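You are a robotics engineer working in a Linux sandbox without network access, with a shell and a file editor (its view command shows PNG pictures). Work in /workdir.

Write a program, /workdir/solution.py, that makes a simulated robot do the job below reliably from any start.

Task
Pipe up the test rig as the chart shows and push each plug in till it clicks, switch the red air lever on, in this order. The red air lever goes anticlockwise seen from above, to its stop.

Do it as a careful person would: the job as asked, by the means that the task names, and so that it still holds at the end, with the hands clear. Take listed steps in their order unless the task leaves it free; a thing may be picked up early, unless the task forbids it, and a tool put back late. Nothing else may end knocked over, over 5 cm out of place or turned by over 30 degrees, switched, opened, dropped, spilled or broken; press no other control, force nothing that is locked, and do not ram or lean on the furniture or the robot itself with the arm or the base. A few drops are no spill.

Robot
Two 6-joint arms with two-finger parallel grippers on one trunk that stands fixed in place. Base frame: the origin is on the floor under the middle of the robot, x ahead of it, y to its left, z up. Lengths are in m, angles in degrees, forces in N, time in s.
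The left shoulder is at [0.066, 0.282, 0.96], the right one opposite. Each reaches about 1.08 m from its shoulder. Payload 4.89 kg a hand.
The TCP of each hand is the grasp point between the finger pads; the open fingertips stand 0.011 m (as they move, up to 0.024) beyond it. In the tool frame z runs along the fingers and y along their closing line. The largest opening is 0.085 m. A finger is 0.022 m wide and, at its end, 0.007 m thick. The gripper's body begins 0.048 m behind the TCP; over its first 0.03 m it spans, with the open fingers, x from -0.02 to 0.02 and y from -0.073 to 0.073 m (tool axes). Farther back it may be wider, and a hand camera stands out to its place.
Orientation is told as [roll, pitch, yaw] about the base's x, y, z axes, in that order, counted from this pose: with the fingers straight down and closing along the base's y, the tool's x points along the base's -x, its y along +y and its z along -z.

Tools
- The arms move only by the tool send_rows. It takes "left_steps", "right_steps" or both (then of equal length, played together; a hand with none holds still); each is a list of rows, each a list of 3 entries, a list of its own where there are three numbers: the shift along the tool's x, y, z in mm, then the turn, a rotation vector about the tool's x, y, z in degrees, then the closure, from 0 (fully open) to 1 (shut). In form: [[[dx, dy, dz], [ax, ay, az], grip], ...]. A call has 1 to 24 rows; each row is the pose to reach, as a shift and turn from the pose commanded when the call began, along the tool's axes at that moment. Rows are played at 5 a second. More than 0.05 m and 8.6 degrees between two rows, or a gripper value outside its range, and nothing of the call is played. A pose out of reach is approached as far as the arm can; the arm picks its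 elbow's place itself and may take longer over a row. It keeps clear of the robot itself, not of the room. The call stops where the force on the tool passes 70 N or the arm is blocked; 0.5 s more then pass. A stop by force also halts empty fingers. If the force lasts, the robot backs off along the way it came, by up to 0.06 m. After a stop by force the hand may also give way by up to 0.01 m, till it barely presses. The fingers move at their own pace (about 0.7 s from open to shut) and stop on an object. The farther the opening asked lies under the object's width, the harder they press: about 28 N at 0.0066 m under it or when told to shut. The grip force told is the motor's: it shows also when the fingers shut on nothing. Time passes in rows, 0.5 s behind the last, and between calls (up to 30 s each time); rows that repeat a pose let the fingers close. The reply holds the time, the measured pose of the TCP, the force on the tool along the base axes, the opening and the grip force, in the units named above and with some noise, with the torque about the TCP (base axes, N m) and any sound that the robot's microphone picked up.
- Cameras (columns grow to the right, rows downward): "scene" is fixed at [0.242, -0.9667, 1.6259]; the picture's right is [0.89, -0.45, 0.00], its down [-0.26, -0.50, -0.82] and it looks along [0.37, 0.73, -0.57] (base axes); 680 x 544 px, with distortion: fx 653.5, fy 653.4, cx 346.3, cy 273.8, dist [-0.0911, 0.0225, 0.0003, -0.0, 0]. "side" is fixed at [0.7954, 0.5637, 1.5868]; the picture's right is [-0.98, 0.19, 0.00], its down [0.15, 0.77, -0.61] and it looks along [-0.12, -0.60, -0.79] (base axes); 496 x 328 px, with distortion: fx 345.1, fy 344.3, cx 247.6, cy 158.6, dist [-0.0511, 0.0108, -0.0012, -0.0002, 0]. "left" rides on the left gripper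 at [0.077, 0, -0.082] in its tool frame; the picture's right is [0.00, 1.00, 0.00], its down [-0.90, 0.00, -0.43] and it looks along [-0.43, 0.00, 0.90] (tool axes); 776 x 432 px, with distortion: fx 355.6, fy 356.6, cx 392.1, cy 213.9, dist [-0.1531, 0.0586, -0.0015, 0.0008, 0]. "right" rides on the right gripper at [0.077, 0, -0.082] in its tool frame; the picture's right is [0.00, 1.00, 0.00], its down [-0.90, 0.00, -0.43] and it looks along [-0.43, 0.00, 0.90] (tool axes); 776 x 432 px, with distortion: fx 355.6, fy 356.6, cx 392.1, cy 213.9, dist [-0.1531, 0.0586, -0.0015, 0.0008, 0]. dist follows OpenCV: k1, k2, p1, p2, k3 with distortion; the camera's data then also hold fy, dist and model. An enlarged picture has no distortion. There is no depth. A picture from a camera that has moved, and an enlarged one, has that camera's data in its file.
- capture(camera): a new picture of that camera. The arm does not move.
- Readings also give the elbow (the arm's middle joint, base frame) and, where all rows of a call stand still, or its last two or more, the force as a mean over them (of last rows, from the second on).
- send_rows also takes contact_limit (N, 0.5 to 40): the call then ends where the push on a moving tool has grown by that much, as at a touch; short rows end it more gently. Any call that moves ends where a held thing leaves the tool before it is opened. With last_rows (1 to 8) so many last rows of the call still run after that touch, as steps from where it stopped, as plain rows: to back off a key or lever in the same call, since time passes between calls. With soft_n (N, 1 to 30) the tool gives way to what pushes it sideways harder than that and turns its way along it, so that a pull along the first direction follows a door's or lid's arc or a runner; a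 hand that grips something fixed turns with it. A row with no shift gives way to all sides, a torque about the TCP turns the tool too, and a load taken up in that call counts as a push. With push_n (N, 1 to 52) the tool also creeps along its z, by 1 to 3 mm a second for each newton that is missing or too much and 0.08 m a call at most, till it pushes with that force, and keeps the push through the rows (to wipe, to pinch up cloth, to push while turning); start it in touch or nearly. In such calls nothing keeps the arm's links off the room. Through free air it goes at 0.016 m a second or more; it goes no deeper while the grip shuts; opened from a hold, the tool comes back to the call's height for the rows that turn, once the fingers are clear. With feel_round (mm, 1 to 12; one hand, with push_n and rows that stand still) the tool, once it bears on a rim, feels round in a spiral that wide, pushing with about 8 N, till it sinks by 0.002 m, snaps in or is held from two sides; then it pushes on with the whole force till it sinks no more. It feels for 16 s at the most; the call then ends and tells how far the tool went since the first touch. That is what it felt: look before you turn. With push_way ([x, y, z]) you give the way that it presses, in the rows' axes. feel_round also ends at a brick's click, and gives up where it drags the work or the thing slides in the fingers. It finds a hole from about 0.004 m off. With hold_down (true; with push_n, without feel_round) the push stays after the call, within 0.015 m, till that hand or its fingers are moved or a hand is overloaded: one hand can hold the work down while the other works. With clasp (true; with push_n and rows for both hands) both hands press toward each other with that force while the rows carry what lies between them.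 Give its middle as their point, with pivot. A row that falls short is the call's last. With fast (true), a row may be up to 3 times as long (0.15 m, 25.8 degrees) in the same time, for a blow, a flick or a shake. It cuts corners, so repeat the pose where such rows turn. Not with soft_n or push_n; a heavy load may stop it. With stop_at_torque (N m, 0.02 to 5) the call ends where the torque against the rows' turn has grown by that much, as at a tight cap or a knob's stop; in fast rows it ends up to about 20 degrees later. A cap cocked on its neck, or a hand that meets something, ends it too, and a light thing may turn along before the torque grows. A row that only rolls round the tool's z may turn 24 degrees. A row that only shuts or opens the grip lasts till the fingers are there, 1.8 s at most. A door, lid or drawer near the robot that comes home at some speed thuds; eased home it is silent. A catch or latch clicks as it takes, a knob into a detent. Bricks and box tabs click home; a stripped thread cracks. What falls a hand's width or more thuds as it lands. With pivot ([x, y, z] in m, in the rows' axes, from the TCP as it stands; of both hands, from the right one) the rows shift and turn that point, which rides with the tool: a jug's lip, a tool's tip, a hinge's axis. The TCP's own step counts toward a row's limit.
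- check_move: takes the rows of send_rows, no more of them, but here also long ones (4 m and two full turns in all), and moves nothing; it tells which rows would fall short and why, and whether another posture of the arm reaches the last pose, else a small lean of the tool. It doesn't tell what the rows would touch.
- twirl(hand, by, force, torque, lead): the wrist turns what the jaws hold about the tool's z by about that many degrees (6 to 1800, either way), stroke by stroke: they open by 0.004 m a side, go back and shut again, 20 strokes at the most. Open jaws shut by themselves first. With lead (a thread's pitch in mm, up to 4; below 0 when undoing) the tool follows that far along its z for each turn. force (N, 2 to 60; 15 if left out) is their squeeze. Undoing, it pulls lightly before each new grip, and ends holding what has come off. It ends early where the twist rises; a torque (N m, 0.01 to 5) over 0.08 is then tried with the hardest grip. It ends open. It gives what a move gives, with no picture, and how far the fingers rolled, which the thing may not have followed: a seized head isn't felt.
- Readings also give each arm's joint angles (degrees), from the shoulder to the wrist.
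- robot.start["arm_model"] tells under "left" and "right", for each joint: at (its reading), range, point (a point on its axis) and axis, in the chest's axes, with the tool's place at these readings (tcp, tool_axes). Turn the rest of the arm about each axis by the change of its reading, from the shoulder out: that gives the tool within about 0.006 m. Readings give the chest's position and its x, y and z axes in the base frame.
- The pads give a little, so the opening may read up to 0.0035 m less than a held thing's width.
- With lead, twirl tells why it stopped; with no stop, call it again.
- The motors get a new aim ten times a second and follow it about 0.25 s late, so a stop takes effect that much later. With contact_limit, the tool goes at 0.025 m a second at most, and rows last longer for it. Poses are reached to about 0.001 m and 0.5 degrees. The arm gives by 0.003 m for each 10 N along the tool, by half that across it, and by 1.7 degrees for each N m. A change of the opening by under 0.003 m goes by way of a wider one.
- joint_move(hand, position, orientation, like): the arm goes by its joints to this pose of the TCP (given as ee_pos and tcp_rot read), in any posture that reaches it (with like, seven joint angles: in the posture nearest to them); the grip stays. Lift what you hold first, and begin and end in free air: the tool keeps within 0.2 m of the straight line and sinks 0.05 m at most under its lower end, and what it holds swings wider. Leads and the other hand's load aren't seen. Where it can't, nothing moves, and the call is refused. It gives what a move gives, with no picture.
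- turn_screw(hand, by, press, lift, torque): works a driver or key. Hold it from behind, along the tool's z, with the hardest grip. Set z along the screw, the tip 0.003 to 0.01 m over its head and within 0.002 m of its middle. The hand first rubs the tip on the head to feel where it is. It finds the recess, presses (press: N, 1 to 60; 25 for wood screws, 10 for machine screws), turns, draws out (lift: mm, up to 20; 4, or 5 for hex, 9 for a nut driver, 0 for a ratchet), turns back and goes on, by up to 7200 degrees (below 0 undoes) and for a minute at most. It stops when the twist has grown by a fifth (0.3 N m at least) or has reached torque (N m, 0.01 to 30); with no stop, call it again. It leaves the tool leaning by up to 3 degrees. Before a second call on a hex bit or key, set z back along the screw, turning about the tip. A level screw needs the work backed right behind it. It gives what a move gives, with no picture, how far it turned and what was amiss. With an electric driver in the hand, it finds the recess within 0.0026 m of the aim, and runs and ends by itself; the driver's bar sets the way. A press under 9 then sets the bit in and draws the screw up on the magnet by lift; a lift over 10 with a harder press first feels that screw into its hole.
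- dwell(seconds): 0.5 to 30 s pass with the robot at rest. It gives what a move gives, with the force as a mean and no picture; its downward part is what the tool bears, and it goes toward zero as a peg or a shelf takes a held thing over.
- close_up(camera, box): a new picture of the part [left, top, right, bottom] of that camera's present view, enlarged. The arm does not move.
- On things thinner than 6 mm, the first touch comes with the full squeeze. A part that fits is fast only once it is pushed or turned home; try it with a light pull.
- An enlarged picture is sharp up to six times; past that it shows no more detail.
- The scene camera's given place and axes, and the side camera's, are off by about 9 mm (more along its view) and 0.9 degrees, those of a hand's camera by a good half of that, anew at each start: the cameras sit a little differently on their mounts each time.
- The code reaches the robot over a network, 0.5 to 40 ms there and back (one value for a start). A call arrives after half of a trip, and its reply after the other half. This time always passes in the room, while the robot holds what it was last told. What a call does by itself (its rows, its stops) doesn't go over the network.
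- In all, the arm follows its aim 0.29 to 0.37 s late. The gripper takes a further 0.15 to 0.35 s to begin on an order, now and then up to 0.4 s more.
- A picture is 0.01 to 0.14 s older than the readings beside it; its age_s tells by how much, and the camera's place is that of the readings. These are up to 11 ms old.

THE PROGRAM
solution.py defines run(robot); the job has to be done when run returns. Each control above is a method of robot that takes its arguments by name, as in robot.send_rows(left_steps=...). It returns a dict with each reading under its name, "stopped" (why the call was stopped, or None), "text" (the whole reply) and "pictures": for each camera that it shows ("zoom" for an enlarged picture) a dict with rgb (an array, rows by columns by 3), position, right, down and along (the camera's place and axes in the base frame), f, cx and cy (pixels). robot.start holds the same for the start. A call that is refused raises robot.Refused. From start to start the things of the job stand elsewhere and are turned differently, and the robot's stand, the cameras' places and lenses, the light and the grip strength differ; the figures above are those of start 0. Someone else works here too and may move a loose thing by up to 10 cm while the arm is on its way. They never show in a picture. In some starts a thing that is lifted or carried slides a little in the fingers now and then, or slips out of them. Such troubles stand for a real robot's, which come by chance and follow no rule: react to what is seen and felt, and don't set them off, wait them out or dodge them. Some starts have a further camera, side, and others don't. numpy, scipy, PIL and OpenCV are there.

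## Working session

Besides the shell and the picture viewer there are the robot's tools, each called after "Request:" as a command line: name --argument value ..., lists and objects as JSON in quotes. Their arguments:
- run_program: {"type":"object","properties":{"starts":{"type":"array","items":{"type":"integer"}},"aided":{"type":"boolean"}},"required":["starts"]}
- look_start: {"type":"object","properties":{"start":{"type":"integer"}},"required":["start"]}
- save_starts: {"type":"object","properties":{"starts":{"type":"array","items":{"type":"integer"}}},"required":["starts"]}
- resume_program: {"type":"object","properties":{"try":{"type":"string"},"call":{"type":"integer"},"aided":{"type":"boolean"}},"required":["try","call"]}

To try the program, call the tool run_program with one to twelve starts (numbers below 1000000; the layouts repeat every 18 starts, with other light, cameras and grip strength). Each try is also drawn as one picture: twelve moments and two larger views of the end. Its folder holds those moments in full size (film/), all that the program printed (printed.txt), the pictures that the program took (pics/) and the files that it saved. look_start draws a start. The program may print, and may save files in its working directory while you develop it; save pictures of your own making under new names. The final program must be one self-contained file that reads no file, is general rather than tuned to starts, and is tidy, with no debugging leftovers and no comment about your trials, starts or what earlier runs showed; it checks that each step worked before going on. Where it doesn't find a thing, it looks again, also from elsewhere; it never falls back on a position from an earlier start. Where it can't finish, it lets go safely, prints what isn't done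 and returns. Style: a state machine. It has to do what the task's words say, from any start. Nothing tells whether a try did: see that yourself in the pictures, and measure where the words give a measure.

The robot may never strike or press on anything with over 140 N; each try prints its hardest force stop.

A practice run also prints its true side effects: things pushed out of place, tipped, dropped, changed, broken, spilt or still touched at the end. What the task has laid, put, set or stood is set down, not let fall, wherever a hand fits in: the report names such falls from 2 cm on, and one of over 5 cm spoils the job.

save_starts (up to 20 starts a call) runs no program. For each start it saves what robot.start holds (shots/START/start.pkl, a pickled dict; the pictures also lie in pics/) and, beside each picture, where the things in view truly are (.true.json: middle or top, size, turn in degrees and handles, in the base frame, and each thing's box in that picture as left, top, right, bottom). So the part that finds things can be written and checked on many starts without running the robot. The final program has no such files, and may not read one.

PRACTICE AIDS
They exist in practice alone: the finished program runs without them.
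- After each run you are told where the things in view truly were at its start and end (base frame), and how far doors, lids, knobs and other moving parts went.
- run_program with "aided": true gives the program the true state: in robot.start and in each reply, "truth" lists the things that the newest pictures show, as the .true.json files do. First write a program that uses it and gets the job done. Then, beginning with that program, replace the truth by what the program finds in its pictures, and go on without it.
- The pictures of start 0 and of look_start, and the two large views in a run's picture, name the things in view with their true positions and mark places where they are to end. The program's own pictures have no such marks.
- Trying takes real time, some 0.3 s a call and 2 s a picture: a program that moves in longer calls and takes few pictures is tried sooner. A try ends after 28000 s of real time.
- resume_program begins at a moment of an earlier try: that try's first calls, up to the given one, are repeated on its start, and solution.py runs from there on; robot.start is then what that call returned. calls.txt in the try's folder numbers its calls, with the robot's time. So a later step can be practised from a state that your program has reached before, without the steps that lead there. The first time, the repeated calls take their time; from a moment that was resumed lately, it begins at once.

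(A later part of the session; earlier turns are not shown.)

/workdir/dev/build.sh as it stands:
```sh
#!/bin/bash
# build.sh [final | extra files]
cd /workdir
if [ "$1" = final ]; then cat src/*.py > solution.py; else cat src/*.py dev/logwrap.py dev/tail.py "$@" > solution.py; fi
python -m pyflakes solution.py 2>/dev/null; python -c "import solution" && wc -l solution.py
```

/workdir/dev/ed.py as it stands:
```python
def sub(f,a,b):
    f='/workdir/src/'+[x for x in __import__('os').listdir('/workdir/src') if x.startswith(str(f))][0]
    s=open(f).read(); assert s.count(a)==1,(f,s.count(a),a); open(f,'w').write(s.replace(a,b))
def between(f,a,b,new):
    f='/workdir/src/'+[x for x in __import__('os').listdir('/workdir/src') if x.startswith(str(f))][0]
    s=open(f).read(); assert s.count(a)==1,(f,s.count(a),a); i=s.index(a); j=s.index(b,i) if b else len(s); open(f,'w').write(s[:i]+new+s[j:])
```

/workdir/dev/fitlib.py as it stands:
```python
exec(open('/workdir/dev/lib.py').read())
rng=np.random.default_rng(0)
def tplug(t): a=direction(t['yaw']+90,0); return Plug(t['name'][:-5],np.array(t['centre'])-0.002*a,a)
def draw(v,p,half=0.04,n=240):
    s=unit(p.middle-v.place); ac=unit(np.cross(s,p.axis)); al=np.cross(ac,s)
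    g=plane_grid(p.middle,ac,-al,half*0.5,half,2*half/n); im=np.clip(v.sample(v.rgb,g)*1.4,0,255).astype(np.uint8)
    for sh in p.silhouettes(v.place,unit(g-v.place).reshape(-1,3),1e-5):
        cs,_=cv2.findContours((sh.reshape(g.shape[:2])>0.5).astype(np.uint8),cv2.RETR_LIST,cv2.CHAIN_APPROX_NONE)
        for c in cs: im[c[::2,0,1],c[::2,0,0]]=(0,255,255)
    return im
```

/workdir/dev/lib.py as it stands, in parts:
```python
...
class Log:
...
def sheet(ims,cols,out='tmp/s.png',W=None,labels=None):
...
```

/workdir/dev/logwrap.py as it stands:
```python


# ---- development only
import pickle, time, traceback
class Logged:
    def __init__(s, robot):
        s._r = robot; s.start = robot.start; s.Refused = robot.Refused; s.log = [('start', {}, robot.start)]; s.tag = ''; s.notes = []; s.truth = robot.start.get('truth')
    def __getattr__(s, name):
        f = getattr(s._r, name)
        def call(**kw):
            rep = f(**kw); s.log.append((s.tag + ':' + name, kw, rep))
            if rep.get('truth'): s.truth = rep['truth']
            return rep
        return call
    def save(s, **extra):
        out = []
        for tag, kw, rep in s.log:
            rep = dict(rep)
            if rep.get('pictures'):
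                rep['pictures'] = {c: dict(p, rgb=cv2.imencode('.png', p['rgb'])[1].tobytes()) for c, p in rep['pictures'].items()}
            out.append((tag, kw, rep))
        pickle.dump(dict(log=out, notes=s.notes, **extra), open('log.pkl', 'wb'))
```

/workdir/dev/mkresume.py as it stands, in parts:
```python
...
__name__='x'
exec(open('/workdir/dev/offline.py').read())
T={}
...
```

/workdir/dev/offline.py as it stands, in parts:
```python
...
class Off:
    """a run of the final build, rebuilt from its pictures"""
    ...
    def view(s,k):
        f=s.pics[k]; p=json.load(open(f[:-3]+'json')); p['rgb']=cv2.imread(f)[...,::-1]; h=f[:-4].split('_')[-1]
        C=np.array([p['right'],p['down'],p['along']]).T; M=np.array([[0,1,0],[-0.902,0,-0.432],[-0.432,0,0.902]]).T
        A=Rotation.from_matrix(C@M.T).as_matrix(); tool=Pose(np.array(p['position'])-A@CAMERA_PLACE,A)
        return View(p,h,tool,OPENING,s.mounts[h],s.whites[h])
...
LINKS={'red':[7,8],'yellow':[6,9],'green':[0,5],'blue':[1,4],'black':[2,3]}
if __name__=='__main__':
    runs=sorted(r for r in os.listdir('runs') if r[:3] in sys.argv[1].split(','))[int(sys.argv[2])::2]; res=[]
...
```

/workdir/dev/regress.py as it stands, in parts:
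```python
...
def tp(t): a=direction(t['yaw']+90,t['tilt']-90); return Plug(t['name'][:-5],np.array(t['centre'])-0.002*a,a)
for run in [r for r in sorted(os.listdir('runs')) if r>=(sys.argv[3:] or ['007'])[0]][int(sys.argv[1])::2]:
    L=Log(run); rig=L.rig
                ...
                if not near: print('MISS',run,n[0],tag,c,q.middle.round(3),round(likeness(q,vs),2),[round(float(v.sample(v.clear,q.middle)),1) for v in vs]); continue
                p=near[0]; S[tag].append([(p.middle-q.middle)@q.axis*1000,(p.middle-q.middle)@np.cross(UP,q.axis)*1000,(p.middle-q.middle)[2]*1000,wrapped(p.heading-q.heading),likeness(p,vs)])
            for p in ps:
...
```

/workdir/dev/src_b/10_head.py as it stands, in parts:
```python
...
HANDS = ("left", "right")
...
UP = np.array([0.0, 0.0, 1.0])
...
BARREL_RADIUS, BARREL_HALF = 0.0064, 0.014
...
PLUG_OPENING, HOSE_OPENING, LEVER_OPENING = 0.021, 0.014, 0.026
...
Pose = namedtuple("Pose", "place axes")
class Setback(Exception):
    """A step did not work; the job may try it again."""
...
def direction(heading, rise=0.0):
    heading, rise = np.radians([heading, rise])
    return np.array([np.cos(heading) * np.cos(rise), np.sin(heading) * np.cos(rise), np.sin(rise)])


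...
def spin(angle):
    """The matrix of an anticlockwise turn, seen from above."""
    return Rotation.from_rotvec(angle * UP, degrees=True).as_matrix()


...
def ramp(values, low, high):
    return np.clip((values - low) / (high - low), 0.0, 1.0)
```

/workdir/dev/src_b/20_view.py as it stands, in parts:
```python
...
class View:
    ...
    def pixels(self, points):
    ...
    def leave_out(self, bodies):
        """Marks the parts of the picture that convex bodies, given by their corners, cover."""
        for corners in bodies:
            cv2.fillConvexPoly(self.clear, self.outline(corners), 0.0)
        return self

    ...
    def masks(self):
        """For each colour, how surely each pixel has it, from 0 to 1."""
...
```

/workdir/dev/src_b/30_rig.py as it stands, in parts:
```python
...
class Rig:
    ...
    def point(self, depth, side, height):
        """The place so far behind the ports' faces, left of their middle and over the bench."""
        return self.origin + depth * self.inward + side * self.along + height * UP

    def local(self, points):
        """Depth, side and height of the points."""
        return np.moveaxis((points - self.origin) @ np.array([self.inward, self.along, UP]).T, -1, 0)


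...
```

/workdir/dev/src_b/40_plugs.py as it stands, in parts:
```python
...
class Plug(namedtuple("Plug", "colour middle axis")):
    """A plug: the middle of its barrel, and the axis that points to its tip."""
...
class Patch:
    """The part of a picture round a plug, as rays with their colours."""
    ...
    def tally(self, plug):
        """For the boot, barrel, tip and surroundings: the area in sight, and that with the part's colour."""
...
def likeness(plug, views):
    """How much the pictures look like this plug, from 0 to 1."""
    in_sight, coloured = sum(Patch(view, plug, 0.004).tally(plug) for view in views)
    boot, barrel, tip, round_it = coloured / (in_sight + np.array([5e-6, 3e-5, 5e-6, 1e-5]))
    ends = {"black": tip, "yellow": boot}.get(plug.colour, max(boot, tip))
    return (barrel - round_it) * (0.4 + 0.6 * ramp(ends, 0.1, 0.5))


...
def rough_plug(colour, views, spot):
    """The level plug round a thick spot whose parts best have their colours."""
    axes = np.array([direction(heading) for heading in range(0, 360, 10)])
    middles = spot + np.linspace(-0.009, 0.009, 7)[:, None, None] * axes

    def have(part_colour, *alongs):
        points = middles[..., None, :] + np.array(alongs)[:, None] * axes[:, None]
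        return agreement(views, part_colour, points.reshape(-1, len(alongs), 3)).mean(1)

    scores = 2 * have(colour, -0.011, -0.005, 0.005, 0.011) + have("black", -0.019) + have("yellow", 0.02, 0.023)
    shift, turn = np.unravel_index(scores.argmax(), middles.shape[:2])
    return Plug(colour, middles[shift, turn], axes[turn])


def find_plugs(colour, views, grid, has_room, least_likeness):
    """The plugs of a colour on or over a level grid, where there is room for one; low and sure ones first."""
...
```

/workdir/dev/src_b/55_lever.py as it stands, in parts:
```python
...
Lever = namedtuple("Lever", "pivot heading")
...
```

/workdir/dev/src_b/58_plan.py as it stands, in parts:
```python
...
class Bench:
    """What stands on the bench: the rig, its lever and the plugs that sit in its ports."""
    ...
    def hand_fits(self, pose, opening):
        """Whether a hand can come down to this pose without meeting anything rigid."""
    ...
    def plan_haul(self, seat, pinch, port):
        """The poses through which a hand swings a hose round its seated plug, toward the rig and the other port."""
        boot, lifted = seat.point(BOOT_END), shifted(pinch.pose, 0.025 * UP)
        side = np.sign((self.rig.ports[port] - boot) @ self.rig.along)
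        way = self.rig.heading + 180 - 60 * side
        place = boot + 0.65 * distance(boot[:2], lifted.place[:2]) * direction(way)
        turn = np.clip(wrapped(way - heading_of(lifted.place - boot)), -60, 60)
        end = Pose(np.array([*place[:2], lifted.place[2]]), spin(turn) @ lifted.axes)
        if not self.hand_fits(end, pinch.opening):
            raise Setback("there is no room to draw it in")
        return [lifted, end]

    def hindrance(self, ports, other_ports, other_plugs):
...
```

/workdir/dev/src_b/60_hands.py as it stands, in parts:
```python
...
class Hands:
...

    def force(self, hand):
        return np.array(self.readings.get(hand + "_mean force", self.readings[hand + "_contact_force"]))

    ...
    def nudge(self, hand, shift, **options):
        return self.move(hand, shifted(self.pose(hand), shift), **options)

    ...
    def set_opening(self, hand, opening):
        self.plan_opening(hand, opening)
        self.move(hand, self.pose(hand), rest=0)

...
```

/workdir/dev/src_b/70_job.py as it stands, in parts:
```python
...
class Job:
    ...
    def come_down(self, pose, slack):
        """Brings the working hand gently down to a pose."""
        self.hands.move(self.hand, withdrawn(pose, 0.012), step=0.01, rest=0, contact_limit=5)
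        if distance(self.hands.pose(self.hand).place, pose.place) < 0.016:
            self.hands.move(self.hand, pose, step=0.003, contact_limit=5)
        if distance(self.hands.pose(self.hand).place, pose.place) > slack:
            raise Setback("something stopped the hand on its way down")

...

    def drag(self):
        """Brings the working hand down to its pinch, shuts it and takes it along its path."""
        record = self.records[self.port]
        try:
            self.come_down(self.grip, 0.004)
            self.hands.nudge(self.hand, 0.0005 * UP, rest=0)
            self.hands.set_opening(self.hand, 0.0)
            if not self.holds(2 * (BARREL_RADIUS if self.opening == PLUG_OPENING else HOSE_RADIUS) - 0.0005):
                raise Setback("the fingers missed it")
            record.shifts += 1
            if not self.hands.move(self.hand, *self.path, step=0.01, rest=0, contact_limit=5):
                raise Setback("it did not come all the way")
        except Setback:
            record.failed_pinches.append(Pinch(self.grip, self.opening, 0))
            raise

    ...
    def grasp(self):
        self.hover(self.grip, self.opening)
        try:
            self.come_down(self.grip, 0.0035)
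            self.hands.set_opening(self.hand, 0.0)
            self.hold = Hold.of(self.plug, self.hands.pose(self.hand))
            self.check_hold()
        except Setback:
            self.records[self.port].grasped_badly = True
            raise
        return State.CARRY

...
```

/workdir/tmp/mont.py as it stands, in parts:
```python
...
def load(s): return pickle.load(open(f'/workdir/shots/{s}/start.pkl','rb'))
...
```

```bash
cd /workdir; cat > tmp/y.py <<'E'
exec(open('/workdir/dev/offline.py').read().split("if __name__")[0])
O=Off('018_start233'); b=Bench(O.rig,O.lever); rig=O.rig
b.seated={1:'blue',4:'blue',2:'black',3:'black',7:'red',8:'red',9:'yellow'}
grid=b.grid(rig.point(-0.15,0,0),rig.half_length+0.35,0.2,0.002)
for cs in ((248,249),(251,252),(254,255),(257,258),(266,268,270)):
    vs=[O.view(O.shots.index(c-1)).leave_out(b.lever_parts) for c in cs]
    for p in find_plugs('yellow',vs,grid,b.has_room,0.1):
        s,c=sum(Patch(v,p,0.004).tally(p) for v in vs)
        print(cs,p.middle.round(3),round(p.heading),(c/(s+np.array([5e-6,3e-5,5e-6,1e-5]))).round(2),round(likeness(p,vs),2))
E
python tmp/y.py
cat > tmp/w.py <<'E'
exec(open('/workdir/dev/lib.py').read())
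W={'GRASP':[], 'SHIFTp':[], 'SHIFTh':[]}
for f in sorted(glob.glob('runs/*/log.pkl')):
    if f<'runs/008': continue
    d=pickle.load(open(f,'rb')); prev={h:0 for h in HANDS}
    for tag,kw,rep in d['log']:
        for h in HANDS:
            if h+'_steps' in kw and 'send_rows' in tag:
                g=kw[h+'_steps'][-1][2]
                if g==1.0 and prev[h]!=1.0:
                    k=tag.split(':')[0]; k=k+('p' if prev[h]<0.8 else 'h') if k=='SHIFT' else k
                    W.setdefault(k,[]).append((rep[h+'_gripper_width']*1000,rep[h+'_gripper_force'],np.linalg.norm(rep[h+'_contact_force'])))
                prev[h]=g
np.set_printoptions(linewidth=200,suppress=True)
for k,v in W.items():
    v=np.array(v); print(k,len(v),np.percentile(v,[0,2,10,50,90,98,100],axis=0).T.round(1))
print(np.sort(np.array(W['GRASP'])[:,0])[-15:], np.sort(np.array(W['SHIFTp'])[:,0]))
E
python tmp/w.py
```

```text
(248, 249) [0.888 0.171 0.747] 163 [0.52 0.44 0.28 0.1 ] 0.34
(248, 249) [0.705 0.027 0.747] 146 [0.   0.88 0.35 0.07] 0.33
(251, 252) [0.704 0.028 0.748] -34 [0.   0.9  0.84 0.07] 0.33
(254, 255) [0.704 0.028 0.747] -34 [0.   0.86 0.75 0.06] 0.32
(257, 258) [0.705 0.028 0.747] -34 [0.   0.88 0.8  0.08] 0.32
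(266, 268, 270) [0.705 0.027 0.746] -34 [0.06 0.92 0.81 0.05] 0.35
GRASP 364 [[ 0.1 12.5 12.6 12.8 13.  13.2 13.5]
 [17.6 21.4 22.1 32.4 41.8 43.6 44.4]
 [ 0.   0.2  0.4  0.8  1.3  2.7 15.1]]
SHIFTp 12 [[12.6 12.6 12.7 12.9 13.2 13.2 13.2]
 [22.2 23.4 27.8 38.2 42.7 42.9 43. ]
 [ 0.4  0.4  0.5  0.8  1.8  3.5  3.9]]
SHIFTh 62 [[ 0.   0.7  2.4  3.1  3.4  3.5  3.5]
 [21.3 21.8 24.3 31.1 42.6 43.2 43.5]
 [ 0.1  0.2  0.4  0.8  1.3  1.6  1.8]]
RESEAT 5 [[12.8 12.8 12.8 12.8 13.1 13.2 13.2]
 [22.1 22.5 24.1 36.8 39.9 40.5 40.7]
 [ 0.5  0.5  0.5  0.7  1.5  1.7  1.8]]
INSERT 4 [[ 0.   0.   0.   0.   0.1  0.1  0.1]
 [18.1 18.5 20.1 25.8 31.5 33.2 33.6]
 [ 0.3  0.3  0.4  0.8  0.9  0.9  1. ]]
HAUL 9 [[ 0.5  0.7  1.4  2.6  3.4  3.4  3.4]
 [21.5 21.5 21.5 36.6 41.  42.3 42.6]
 [ 0.1  0.2  0.5  0.8  1.   1.2  1.3]]
LET_GO 1 [[ 2.1  2.1  2.1  2.1  2.1  2.1  2.1]
 [42.4 42.4 42.4 42.4 42.4 42.4 42.4]
 [ 3.7  3.7  3.7  3.7  3.7  3.7  3.7]]
[13.1 13.1 13.1 13.1 13.1 13.1 13.2 13.2 13.2 13.2 13.2 13.3 13.4 13.4 13.5] [12.6 12.7 12.8 12.8 12.8 12.9 12.9 13.  13.  13.  13.2 13.2]
```

```bash
cd /workdir; (python dev/regress.py 0 yellow,black 008 > tmp/reg_old0.txt 2>&1 & python dev/regress.py 1 yellow,black 008 > tmp/reg_old1.txt 2>&1 & wait); cat tmp/reg_old0.txt tmp/reg_old1.txt; nproc
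```

```text
GHOST 008_start21 55 CHOOSE yellow [0.817 0.228 0.777] 0.51
GHOST 008_start21 138 CHOOSE yellow [0.816 0.227 0.78 ] 0.48
GHOST 008_start21 165 CHOOSE yellow [0.818 0.228 0.775] 0.48
MISS 008_start34 55 CHOOSE yellow [0.817 0.252 0.746] 0.42 [1.0, 0.0]
MISS 009_start30 28 CHOOSE yellow [0.877 0.323 0.746] 0.32 [1.0, 0.0]
MISS 009_start30 28 CHOOSE yellow [0.818 0.231 0.746] 0.42 [1.0, 1.0]
MISS 009_start30 55 CHOOSE yellow [0.877 0.323 0.746] 0.36 [1.0, 0.0]
MISS 009_start30 82 CHOOSE yellow [0.877 0.323 0.746] 0.35 [1.0, 0.0]
MISS 009_start30 109 CHOOSE yellow [0.877 0.323 0.746] 0.37 [1.0, 0.0]
MISS 009_start30 109 CHOOSE yellow [0.818 0.231 0.746] 0.43 [1.0, 1.0]
MISS 009_start30 136 CHOOSE yellow [0.877 0.323 0.746] 0.36 [1.0, 0.0]
MISS 009_start30 163 CHOOSE yellow [0.877 0.323 0.746] 0.34 [1.0, 0.0]
MISS 009_start30 163 CHOOSE yellow [0.818 0.231 0.746] 0.41 [1.0, 1.0]
MISS 009_start30 190 CHOOSE yellow [0.877 0.323 0.746] 0.36 [1.0, 0.0]
MISS 009_start30 211 CHOOSE yellow [0.877 0.323 0.746] 0.32 [1.0, 0.0]
MISS 009_start30 211 CHOOSE yellow [0.818 0.231 0.746] 0.44 [1.0, 1.0]
MISS 009_start30 238 CHOOSE yellow [0.877 0.323 0.746] 0.33 [1.0, 0.0]
MISS 009_start30 265 CHOOSE yellow [0.877 0.323 0.746] 0.31 [1.0, 0.0]
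MISS 009_start30 265 CHOOSE yellow [0.818 0.231 0.746] 0.43 [1.0, 1.0]
MISS 009_start30 295 CHOOSE yellow [0.809 0.235 0.747] 0.38 [1.0, 0.0]
MISS 009_start38 28 CHOOSE yellow [0.862 0.296 0.746] 0.36 [1.0, 0.0]
MISS 009_start38 55 CHOOSE yellow [0.862 0.296 0.746] 0.36 [1.0, 0.0]
MISS 009_start38 82 CHOOSE yellow [0.862 0.296 0.746] 0.36 [1.0, 0.0]
MISS 009_start38 103 CHOOSE yellow [0.862 0.296 0.746] 0.36 [1.0, 0.0]
MISS 009_start38 130 CHOOSE yellow [0.862 0.296 0.746] 0.35 [1.0, 0.0]
MISS 009_start38 130 CHOOSE black [ 0.822 -0.106  0.752] 0.43 [1.0, 1.0]
MISS 009_start38 154 CHOOSE yellow [0.862 0.296 0.746] 0.36 [1.0, 0.0]
MISS 009_start38 154 CHOOSE yellow [0.879 0.187 0.746] 0.33 [1.0, 1.0]
MISS 009_start38 175 CHOOSE yellow [0.862 0.296 0.746] 0.34 [1.0, 0.0]
MISS 009_start38 196 CHOOSE yellow [0.862 0.296 0.746] 0.36 [1.0, 0.0]
MISS 009_start38 217 CHOOSE yellow [0.862 0.296 0.746] 0.31 [1.0, 0.0]
MISS 009_start38 217 CHOOSE yellow [0.879 0.187 0.746] 0.34 [1.0, 1.0]
MISS 009_start38 244 CHOOSE yellow [0.862 0.296 0.746] 0.33 [1.0, 0.0]
MISS 009_start38 271 CHOOSE yellow [0.862 0.296 0.746] 0.35 [1.0, 0.0]
MISS 009_start38 295 CHOOSE yellow [0.854 0.291 0.747] 0.33 [1.0, 0.0]
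MISS 009_start41 28 CHOOSE yellow [0.748 0.099 0.746] 0.32 [1.0, 0.0]
MISS 009_start41 55 CHOOSE yellow [0.748 0.099 0.746] 0.33 [1.0, 1.0]
MISS 009_start41 82 CHOOSE yellow [0.748 0.099 0.746] 0.33 [1.0, 1.0]
MISS 009_start41 109 CHOOSE yellow [0.748 0.099 0.746] 0.29 [1.0, 0.0]
MISS 009_start41 138 CHOOSE yellow [0.748 0.099 0.746] 0.28 [1.0, 0.0]
MISS 009_start45 197 CHOOSE black [ 0.78  -0.201  0.747] 0.35 [1.0, 1.0]
Traceback (most recent call last):
  File "/workdir/dev/regress.py", line 7, in <module>
    L=Log(run); rig=L.rig
  File "<string>", line 10, in __init__
FileNotFoundError: [Errno 2] No such file or directory: 'runs/011_start100/log.pkl'
MISS 008_start23 28 CHOOSE yellow [0.748 0.099 0.746] 0.38 [1.0, 1.0]
MISS 008_start23 55 CHOOSE yellow [0.748 0.099 0.746] 0.34 [1.0, 1.0]
MISS 008_start23 82 CHOOSE yellow [0.748 0.099 0.746] 0.33 [1.0, 1.0]
MISS 008_start23 102 CHOOSE yellow [0.748 0.099 0.746] 0.34 [1.0, 1.0]
MISS 008_start23 123 CHOOSE yellow [0.748 0.099 0.746] 0.37 [1.0, 1.0]
MISS 008_start23 150 CHOOSE yellow [0.748 0.099 0.746] 0.34 [1.0, 0.6]
MISS 008_start23 177 CHOOSE yellow [0.748 0.099 0.746] 0.34 [1.0, 1.0]
MISS 008_start23 225 CHOOSE yellow [0.715 0.028 0.747] 0.35 [1.0, 1.0]
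MISS 008_start23 246 CHOOSE yellow [0.675 0.011 0.747] 0.34 [1.0, 1.0]
MISS 009_start28 28 CHOOSE yellow [0.875 0.32  0.746] 0.44 [1.0, 0.0]
MISS 009_start28 55 CHOOSE yellow [0.875 0.32  0.746] 0.44 [1.0, 0.0]
MISS 009_start28 82 CHOOSE yellow [0.875 0.32  0.746] 0.45 [1.0, 0.0]
MISS 009_start28 174 CHOOSE yellow [0.875 0.32  0.746] 0.4 [1.0, 0.0]
MISS 009_start28 216 CHOOSE black [ 0.703 -0.152  0.747] 0.42 [1.0, 1.0]
MISS 009_start28 243 CHOOSE yellow [0.875 0.32  0.746] 0.43 [1.0, 0.0]
MISS 009_start28 243 CHOOSE black [ 0.73  -0.14   0.747] 0.33 [1.0, 1.0]
MISS 009_start28 264 CHOOSE yellow [0.875 0.32  0.746] 0.4 [1.0, 0.0]
MISS 009_start28 285 CHOOSE yellow [0.875 0.32  0.746] 0.45 [1.0, 0.0]
GHOST 009_start32 190 CHOOSE yellow [0.786 0.195 0.784] 0.45
MISS 009_start39 278 CHOOSE black [ 0.788 -0.101  0.747] 0.32 [1.0, 1.0]
MISS 009_start39 306 CHOOSE black [ 0.788 -0.101  0.747] 0.32 [1.0, 1.0]
MISS 009_start39 333 CHOOSE black [ 0.788 -0.101  0.747] 0.32 [1.0, 1.0]
Traceback (most recent call last):
  File "/workdir/dev/regress.py", line 7, in <module>
    L=Log(run); rig=L.rig
  File "<string>", line 10, in __init__
FileNotFoundError: [Errno 2] No such file or directory: 'runs/011_start101/log.pkl'
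2
```

```bash
cd /workdir; sed -i "s/for run in \[r for r in sorted(os.listdir('runs')) if r>=(sys.argv\[3:\] or \['007'\])\[0\]\]/for run in [r for r in sorted(os.listdir('runs')) if r>=(sys.argv[3:] or ['007'])[0] and os.path.exists(f'runs\/{r}\/log.pkl')]/" dev/regress.py; grep -n "for run" dev/regress.py
python - <<'E'
exec(open('dev/ed.py').read())
sub(40,'''    """How much the pictures look like this plug, from 0 to 1."""''','''    """How much the pictures look like this plug, from 0 to 1. A very plain barrel makes up for hidden ends."""''')
sub(40,'''    return (barrel - round_it) * (0.4 + 0.6 * ramp(ends, 0.1, 0.5))''','''    return max((barrel - round_it) * (0.4 + 0.6 * ramp(ends, 0.1, 0.5)), barrel - round_it - 0.3)''')
sub(58,'''        end = Pose(np.array([*place[:2], lifted.place[2]]), spin(turn) @ lifted.axes)
        if not self.hand_fits(end, pinch.opening):
            raise Setback("there is no room to draw it in")
        return [lifted, end]
''','''        for share in (1.0, 0.5, 0.0):
            end = Pose(np.array([*place[:2], lifted.place[2]]), spin(share * turn) @ lifted.axes)
            if self.hand_fits(end, pinch.opening):
                return [lifted, end]
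        raise Setback("there is no room to draw it in")
''')
sub(60,'''    def force(self, hand):''','''    def squeeze(self, hand):
        return self.readings[hand + "_gripper_force"]

    def force(self, hand):''')
sub(70,'''    def drag(self):''','''    def shut_fingers(self):
        """Shuts the working hand. It first feels for a hose beside a plug, which a hard squeeze would wedge in."""
        if self.opening == PLUG_OPENING:
            self.hands.set_opening(self.hand, 2 * BARREL_RADIUS + 0.0007)
            if self.hands.squeeze(self.hand) > 2.5:
                self.hands.set_opening(self.hand, self.opening)
                raise Setback("more than the plug lies between the fingers")
        self.hands.set_opening(self.hand, 0.0)

    def drag(self):''')
sub(70,'''            self.hands.nudge(self.hand, 0.0005 * UP, rest=0)
            self.hands.set_opening(self.hand, 0.0)
''','''            self.hands.nudge(self.hand, 0.0005 * UP, rest=0)
            self.shut_fingers()
''')
sub(70,'''            self.come_down(self.grip, 0.0035)
            self.hands.set_opening(self.hand, 0.0)
''','''            self.come_down(self.grip, 0.0035)
            self.shut_fingers()
''')
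E
(timeout 560 python dev/regress.py 0 yellow,black 008 > tmp/reg_new0.txt 2>&1 & timeout 560 python dev/regress.py 1 yellow,black 008 > tmp/reg_new1.txt 2>&1 & wait); cat tmp/reg_new0.txt tmp/reg_new1.txt
```

```text
6:for run in [r for r in sorted(os.listdir('runs')) if r>=(sys.argv[3:] or ['007'])[0] and os.path.exists(f'runs/{r}/log.pkl')][int(sys.argv[1])::2]:
GHOST 008_start21 55 CHOOSE yellow [0.817 0.228 0.777] 0.51
GHOST 008_start21 138 CHOOSE yellow [0.816 0.227 0.78 ] 0.48
GHOST 008_start21 165 CHOOSE yellow [0.818 0.228 0.775] 0.48
MISS 009_start38 28 CHOOSE yellow [0.862 0.296 0.746] 0.43 [1.0, 0.0]
MISS 009_start38 130 CHOOSE black [ 0.822 -0.106  0.752] 0.43 [1.0, 1.0]
MISS 009_start38 154 CHOOSE yellow [0.879 0.187 0.746] 0.33 [1.0, 1.0]
MISS 009_start38 175 CHOOSE yellow [0.862 0.296 0.746] 0.44 [1.0, 0.0]
MISS 009_start38 217 CHOOSE yellow [0.879 0.187 0.746] 0.35 [1.0, 1.0]
MISS 009_start38 271 CHOOSE yellow [0.862 0.296 0.746] 0.42 [1.0, 0.0]
MISS 009_start41 138 CHOOSE yellow [0.748 0.099 0.746] 0.41 [1.0, 0.0]
MISS 009_start45 197 CHOOSE black [ 0.78  -0.201  0.747] 0.35 [1.0, 1.0]
CHOOSE 449 [-1.12 -0.04  0.26 -3.62  0.66] [ 1.11  0.84  1.08 25.15  0.11] [  4.4   2.4   3.  179.8   0.8] [0.45 0.45 0.45 0.45]
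INSPECT 93 [-0.72 -0.15 -0.2  -0.5   0.83] [0.6  0.62 0.81 2.15 0.05] [ 2.3  1.7  2.  10.6  0.9] [0.61 0.65 0.66 0.68]
MISS 009_start28 216 CHOOSE black [ 0.703 -0.152  0.747] 0.42 [1.0, 1.0]
MISS 009_start28 243 CHOOSE black [ 0.73  -0.14   0.747] 0.33 [1.0, 1.0]
GHOST 009_start32 190 CHOOSE yellow [0.786 0.195 0.784] 0.45
MISS 009_start39 278 CHOOSE black [ 0.788 -0.101  0.747] 0.32 [1.0, 1.0]
MISS 009_start39 306 CHOOSE black [ 0.788 -0.101  0.747] 0.32 [1.0, 1.0]
MISS 009_start39 333 CHOOSE black [ 0.788 -0.101  0.747] 0.32 [1.0, 1.0]
CHOOSE 507 [-0.95 -0.04  0.39  0.14  0.7 ] [1.16 0.79 1.16 0.58 0.1 ] [3.9 2.2 3.  2.3 0.9] [0.46 0.46 0.46 0.47]
INSPECT 117 [-0.56 -0.06 -0.4   0.01  0.82] [0.6  0.68 0.84 0.45 0.06] [2.  1.9 2.  1.6 0.9] [0.62 0.64 0.67 0.69]
```

```bash
cd /workdir; python - <<'E'
exec(open('dev/ed.py').read())
sub(40,'''    scores = 2 * have(colour, -0.011, -0.005, 0.005, 0.011) + have("black", -0.019) + have("yellow", 0.02, 0.023)
''','''    scores = (2 * have(colour, -0.011, -0.005, 0.005, 0.011) + have("black", -0.019) + have("yellow", 0.02, 0.023)
              + (have(colour, -0.029) - have(colour, 0.031, 0.034)) / 2)
''')
E
sed -i 's/S\[tag\].append(\[/abs(wrapped(p.heading-q.heading))>30 and print("REV",run,n[0],tag,c); S[tag].append([/' dev/regress.py
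python tmp/y.py
(timeout 560 python dev/regress.py 0 yellow,black 008 > tmp/reg_new0.txt 2>&1 & timeout 560 python dev/regress.py 1 yellow,black 008 > tmp/reg_new1.txt 2>&1 & wait); cat tmp/reg_new0.txt tmp/reg_new1.txt
```

```text
(248, 249) [0.704 0.028 0.747] -34 [0.   0.88 0.79 0.06] 0.52
(248, 249) [0.885 0.165 0.747] 118 [0.77 0.35 0.2  0.15] 0.2
(251, 252) [0.704 0.028 0.748] -34 [0.   0.9  0.84 0.07] 0.54
(254, 255) [0.704 0.028 0.747] -34 [0.   0.86 0.75 0.06] 0.51
(257, 258) [0.705 0.028 0.747] -34 [0.   0.88 0.8  0.08] 0.5
(266, 268, 270) [0.705 0.027 0.746] -34 [0.06 0.92 0.81 0.05] 0.57
GHOST 008_start21 55 CHOOSE yellow [0.817 0.228 0.777] 0.51
GHOST 008_start21 138 CHOOSE yellow [0.816 0.227 0.78 ] 0.48
GHOST 008_start21 165 CHOOSE yellow [0.818 0.228 0.775] 0.48
MISS 009_start38 28 CHOOSE yellow [0.862 0.296 0.746] 0.43 [1.0, 0.0]
MISS 009_start38 28 CHOOSE yellow [0.879 0.187 0.746] 0.35 [1.0, 1.0]
MISS 009_start38 55 CHOOSE yellow [0.879 0.187 0.746] 0.35 [1.0, 1.0]
MISS 009_start38 82 CHOOSE yellow [0.879 0.187 0.746] 0.34 [1.0, 1.0]
MISS 009_start38 103 CHOOSE yellow [0.879 0.187 0.746] 0.33 [1.0, 1.0]
MISS 009_start38 130 CHOOSE black [ 0.822 -0.106  0.752] 0.43 [1.0, 1.0]
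MISS 009_start38 154 CHOOSE yellow [0.879 0.187 0.746] 0.33 [1.0, 1.0]
MISS 009_start38 175 CHOOSE yellow [0.862 0.296 0.746] 0.44 [1.0, 0.0]
MISS 009_start38 175 CHOOSE yellow [0.879 0.187 0.746] 0.38 [1.0, 1.0]
MISS 009_start38 196 CHOOSE yellow [0.879 0.187 0.746] 0.32 [1.0, 1.0]
MISS 009_start38 217 CHOOSE yellow [0.879 0.187 0.746] 0.35 [1.0, 1.0]
MISS 009_start38 244 CHOOSE yellow [0.879 0.187 0.746] 0.33 [1.0, 1.0]
MISS 009_start38 271 CHOOSE yellow [0.862 0.296 0.746] 0.42 [1.0, 0.0]
MISS 009_start38 271 CHOOSE yellow [0.879 0.187 0.746] 0.35 [1.0, 1.0]
MISS 009_start41 138 CHOOSE yellow [0.748 0.099 0.746] 0.41 [1.0, 0.0]
MISS 009_start45 197 CHOOSE black [ 0.78  -0.201  0.747] 0.35 [1.0, 1.0]
CHOOSE 441 [-1.11 -0.05  0.23 -0.01  0.67] [1.11 0.85 1.04 1.7  0.11] [ 4.4  2.4  3.  11.1  0.8] [0.45 0.45 0.45 0.45]
INSPECT 93 [-0.72 -0.15 -0.19 -0.51  0.83] [0.6  0.62 0.81 2.17 0.05] [ 2.3  1.7  1.8 10.8  0.9] [0.61 0.65 0.66 0.68]
MISS 009_start28 216 CHOOSE black [ 0.703 -0.152  0.747] 0.42 [1.0, 1.0]
MISS 009_start28 243 CHOOSE black [ 0.73  -0.14   0.747] 0.33 [1.0, 1.0]
GHOST 009_start32 109 CHOOSE yellow [0.785 0.194 0.789] 0.49
GHOST 009_start32 190 CHOOSE yellow [0.786 0.195 0.784] 0.45
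MISS 009_start39 278 CHOOSE black [ 0.788 -0.101  0.747] 0.32 [1.0, 1.0]
MISS 009_start39 306 CHOOSE black [ 0.788 -0.101  0.747] 0.32 [1.0, 1.0]
MISS 009_start39 333 CHOOSE black [ 0.788 -0.101  0.747] 0.32 [1.0, 1.0]
CHOOSE 507 [-0.95 -0.04  0.38  0.14  0.7 ] [1.16 0.79 1.16 0.57 0.1 ] [3.9 2.2 3.  2.3 0.9] [0.46 0.46 0.46 0.47]
INSPECT 117 [-0.56 -0.06 -0.41  0.01  0.82] [0.6  0.68 0.84 0.45 0.06] [2.  1.9 2.  1.6 0.9] [0.62 0.64 0.67 0.69]
```

```bash
cd /workdir; cat > tmp/z.py <<'E'
exec(open('/workdir/dev/fitlib.py').read())
L=Log('009_start38'); rig=L.rig; b=Bench(rig,Lever(*L.d['lever'][:2]))
q=Plug('yellow',np.array([0.879,0.187,0.746]),direction(9)); ims=[]
print(rig.local(q.middle),rig.half_length)
for n in (28,244):
  for it in [it for it in L.items if it['i']>=n][:2]:
    v=L.view(it).leave_out(b.lever_parts); x,y=v.pixels(q.middle).astype(int); s,c=Patch(v,q,0.004).tally(q); print(x,y,(s*1e6).round(),(c/(s+1e-9)).round(2),likeness(q,[v]))
    pad=lambda im: cv2.resize(cv2.copyMakeBorder(im,60,60,60,60,0)[y:y+120,x:x+120],None,fx=3,fy=3)
    ims+=[pad(v.rgb*1.3),pad(v.clear*255),pad(v.masks['yellow']*255),pad(v.masks['black']*255)]
sheet(ims,4)
E
python tmp/z.py
```

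```text
[0.00562458 0.30852041 0.00556162] 0.24820858113837088
475 260 [ 60. 299.  40. 741.] [0.11 0.88 0.52 0.05] 0.45185804126947177
759 256 [ 56. 236.  48. 596.] [0.27 0.62 0.01 0.07] 0.2992079805747609
476 260 [ 60. 303.  40. 732.] [0.13 0.86 0.51 0.05] 0.4352731851732388
760 257 [ 58. 230.  48. 661.] [0.3  0.57 0.01 0.08] 0.28415822650740724
```

View /workdir/tmp/s.png

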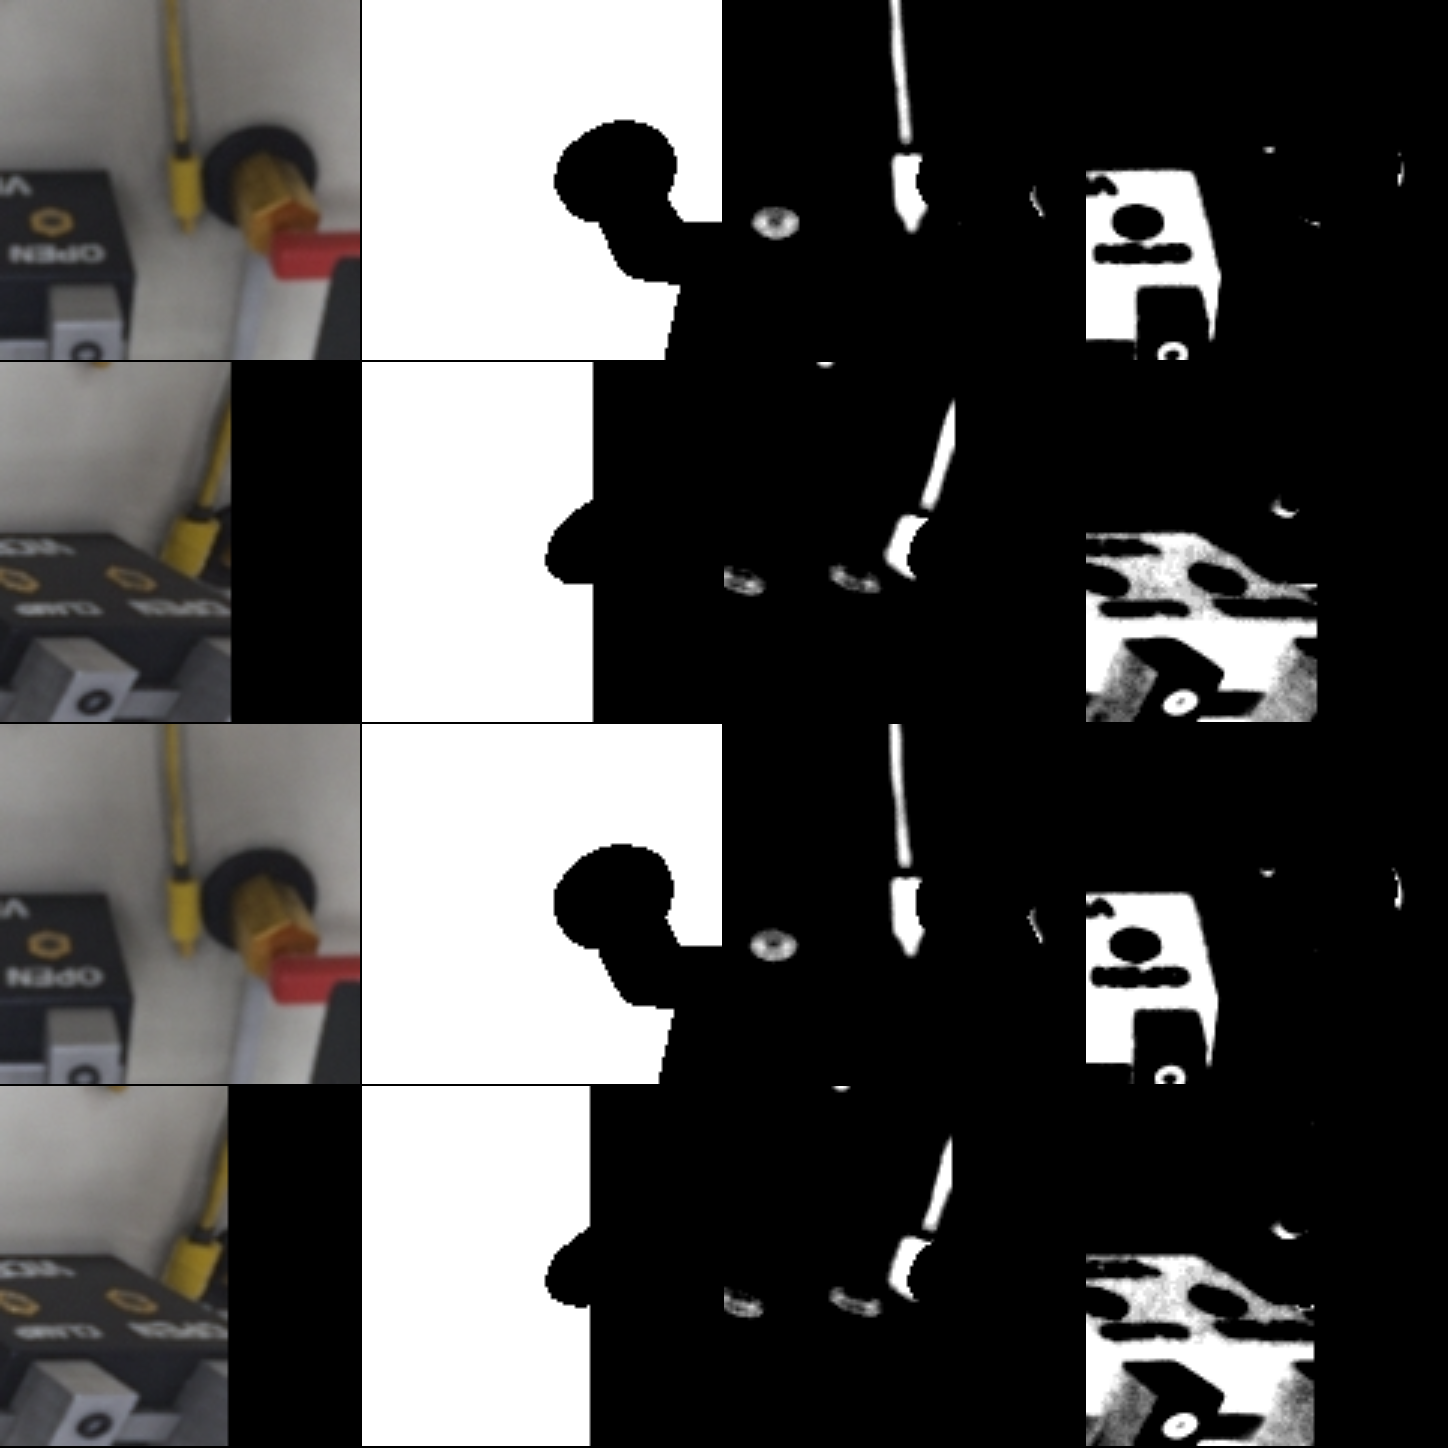

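```bash
cd /workdir; (timeout 560 python dev/regress.py 0 red,green,blue 008 > tmp/reg_new0.txt 2>&1 & timeout 560 python dev/regress.py 1 red,green,blue 008 > tmp/reg_new1.txt 2>&1 & wait); cat tmp/reg_new0.txt tmp/reg_new1.txt; dev/build.sh
```

```text
GHOST 008_start31 28 CHOOSE red [0.808 0.216 0.787] 0.54
GHOST 008_start31 55 CHOOSE red [0.808 0.216 0.786] 0.54
GHOST 008_start31 82 CHOOSE red [0.806 0.216 0.789] 0.46
GHOST 008_start31 82 CHOOSE blue [ 0.736 -0.128  0.777] 0.76
GHOST 008_start31 109 CHOOSE red [0.809 0.217 0.785] 0.52
GHOST 008_start31 136 CHOOSE red [0.806 0.216 0.789] 0.5
GHOST 008_start31 163 CHOOSE red [0.807 0.216 0.788] 0.5
REV 009_start22 153 CHOOSE red
GHOST 009_start41 28 CHOOSE green [ 0.857 -0.506  0.776] 0.51
GHOST 009_start41 55 CHOOSE green [ 0.858 -0.506  0.775] 0.49
GHOST 009_start41 82 CHOOSE green [ 0.858 -0.506  0.776] 0.51
GHOST 009_start41 138 CHOOSE green [ 0.858 -0.505  0.774] 0.52
GHOST 009_start41 174 CHOOSE green [ 0.858 -0.506  0.774] 0.52
GHOST 009_start41 237 CHOOSE green [ 0.859 -0.506  0.775] 0.45
GHOST 009_start41 258 CHOOSE green [ 0.858 -0.506  0.775] 0.48
GHOST 009_start41 285 CHOOSE red [0.806 0.11  0.775] 0.7
GHOST 009_start41 285 CHOOSE green [ 0.859 -0.506  0.775] 0.48
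GHOST 009_start41 312 CHOOSE green [ 0.858 -0.506  0.776] 0.53
GHOST 009_start41 360 CHOOSE green [ 0.859 -0.506  0.775] 0.53
CHOOSE 667 [-0.73 -0.19  0.27 -0.45  0.79] [0.77 0.59 0.67 6.15 0.04] [  2.6   2.5   4.  158.6   0.9] [0.45 0.59 0.59 0.62]
INSPECT 108 [-0.46 -0.06  0.12  0.01  0.86] [0.56 0.62 0.78 0.34 0.02] [1.9 2.3 2.  0.8 0.9] [0.73 0.76 0.81 0.81]
GHOST 008_start23 55 CHOOSE red [0.799 0.102 0.784] 0.55
GHOST 008_start23 102 CHOOSE red [0.798 0.102 0.784] 0.56
GHOST 008_start23 177 CHOOSE red [0.797 0.101 0.786] 0.61
GHOST 008_start35 28 CHOOSE blue [ 0.936 -0.204  0.755] 0.47
GHOST 009_start47 28 CHOOSE red [0.786 0.253 0.786] 0.64
GHOST 009_start47 109 CHOOSE red [0.786 0.252 0.787] 0.65
GHOST 009_start47 132 CHOOSE red [0.786 0.253 0.788] 0.64
GHOST 009_start47 197 CHOOSE red [0.786 0.253 0.787] 0.63
CHOOSE 686 [-0.78 -0.15  0.47 -0.13  0.79] [0.83 0.62 0.63 0.52 0.04] [3.  2.4 2.4 2.6 0.9] [0.57 0.58 0.58 0.58]
INSPECT 105 [-0.34 -0.09  0.08  0.11  0.86] [0.64 0.61 0.77 0.38 0.02] [1.9 1.7 2.  2.  0.9] [0.74 0.75 0.78 0.83]
1638 solution.py
```

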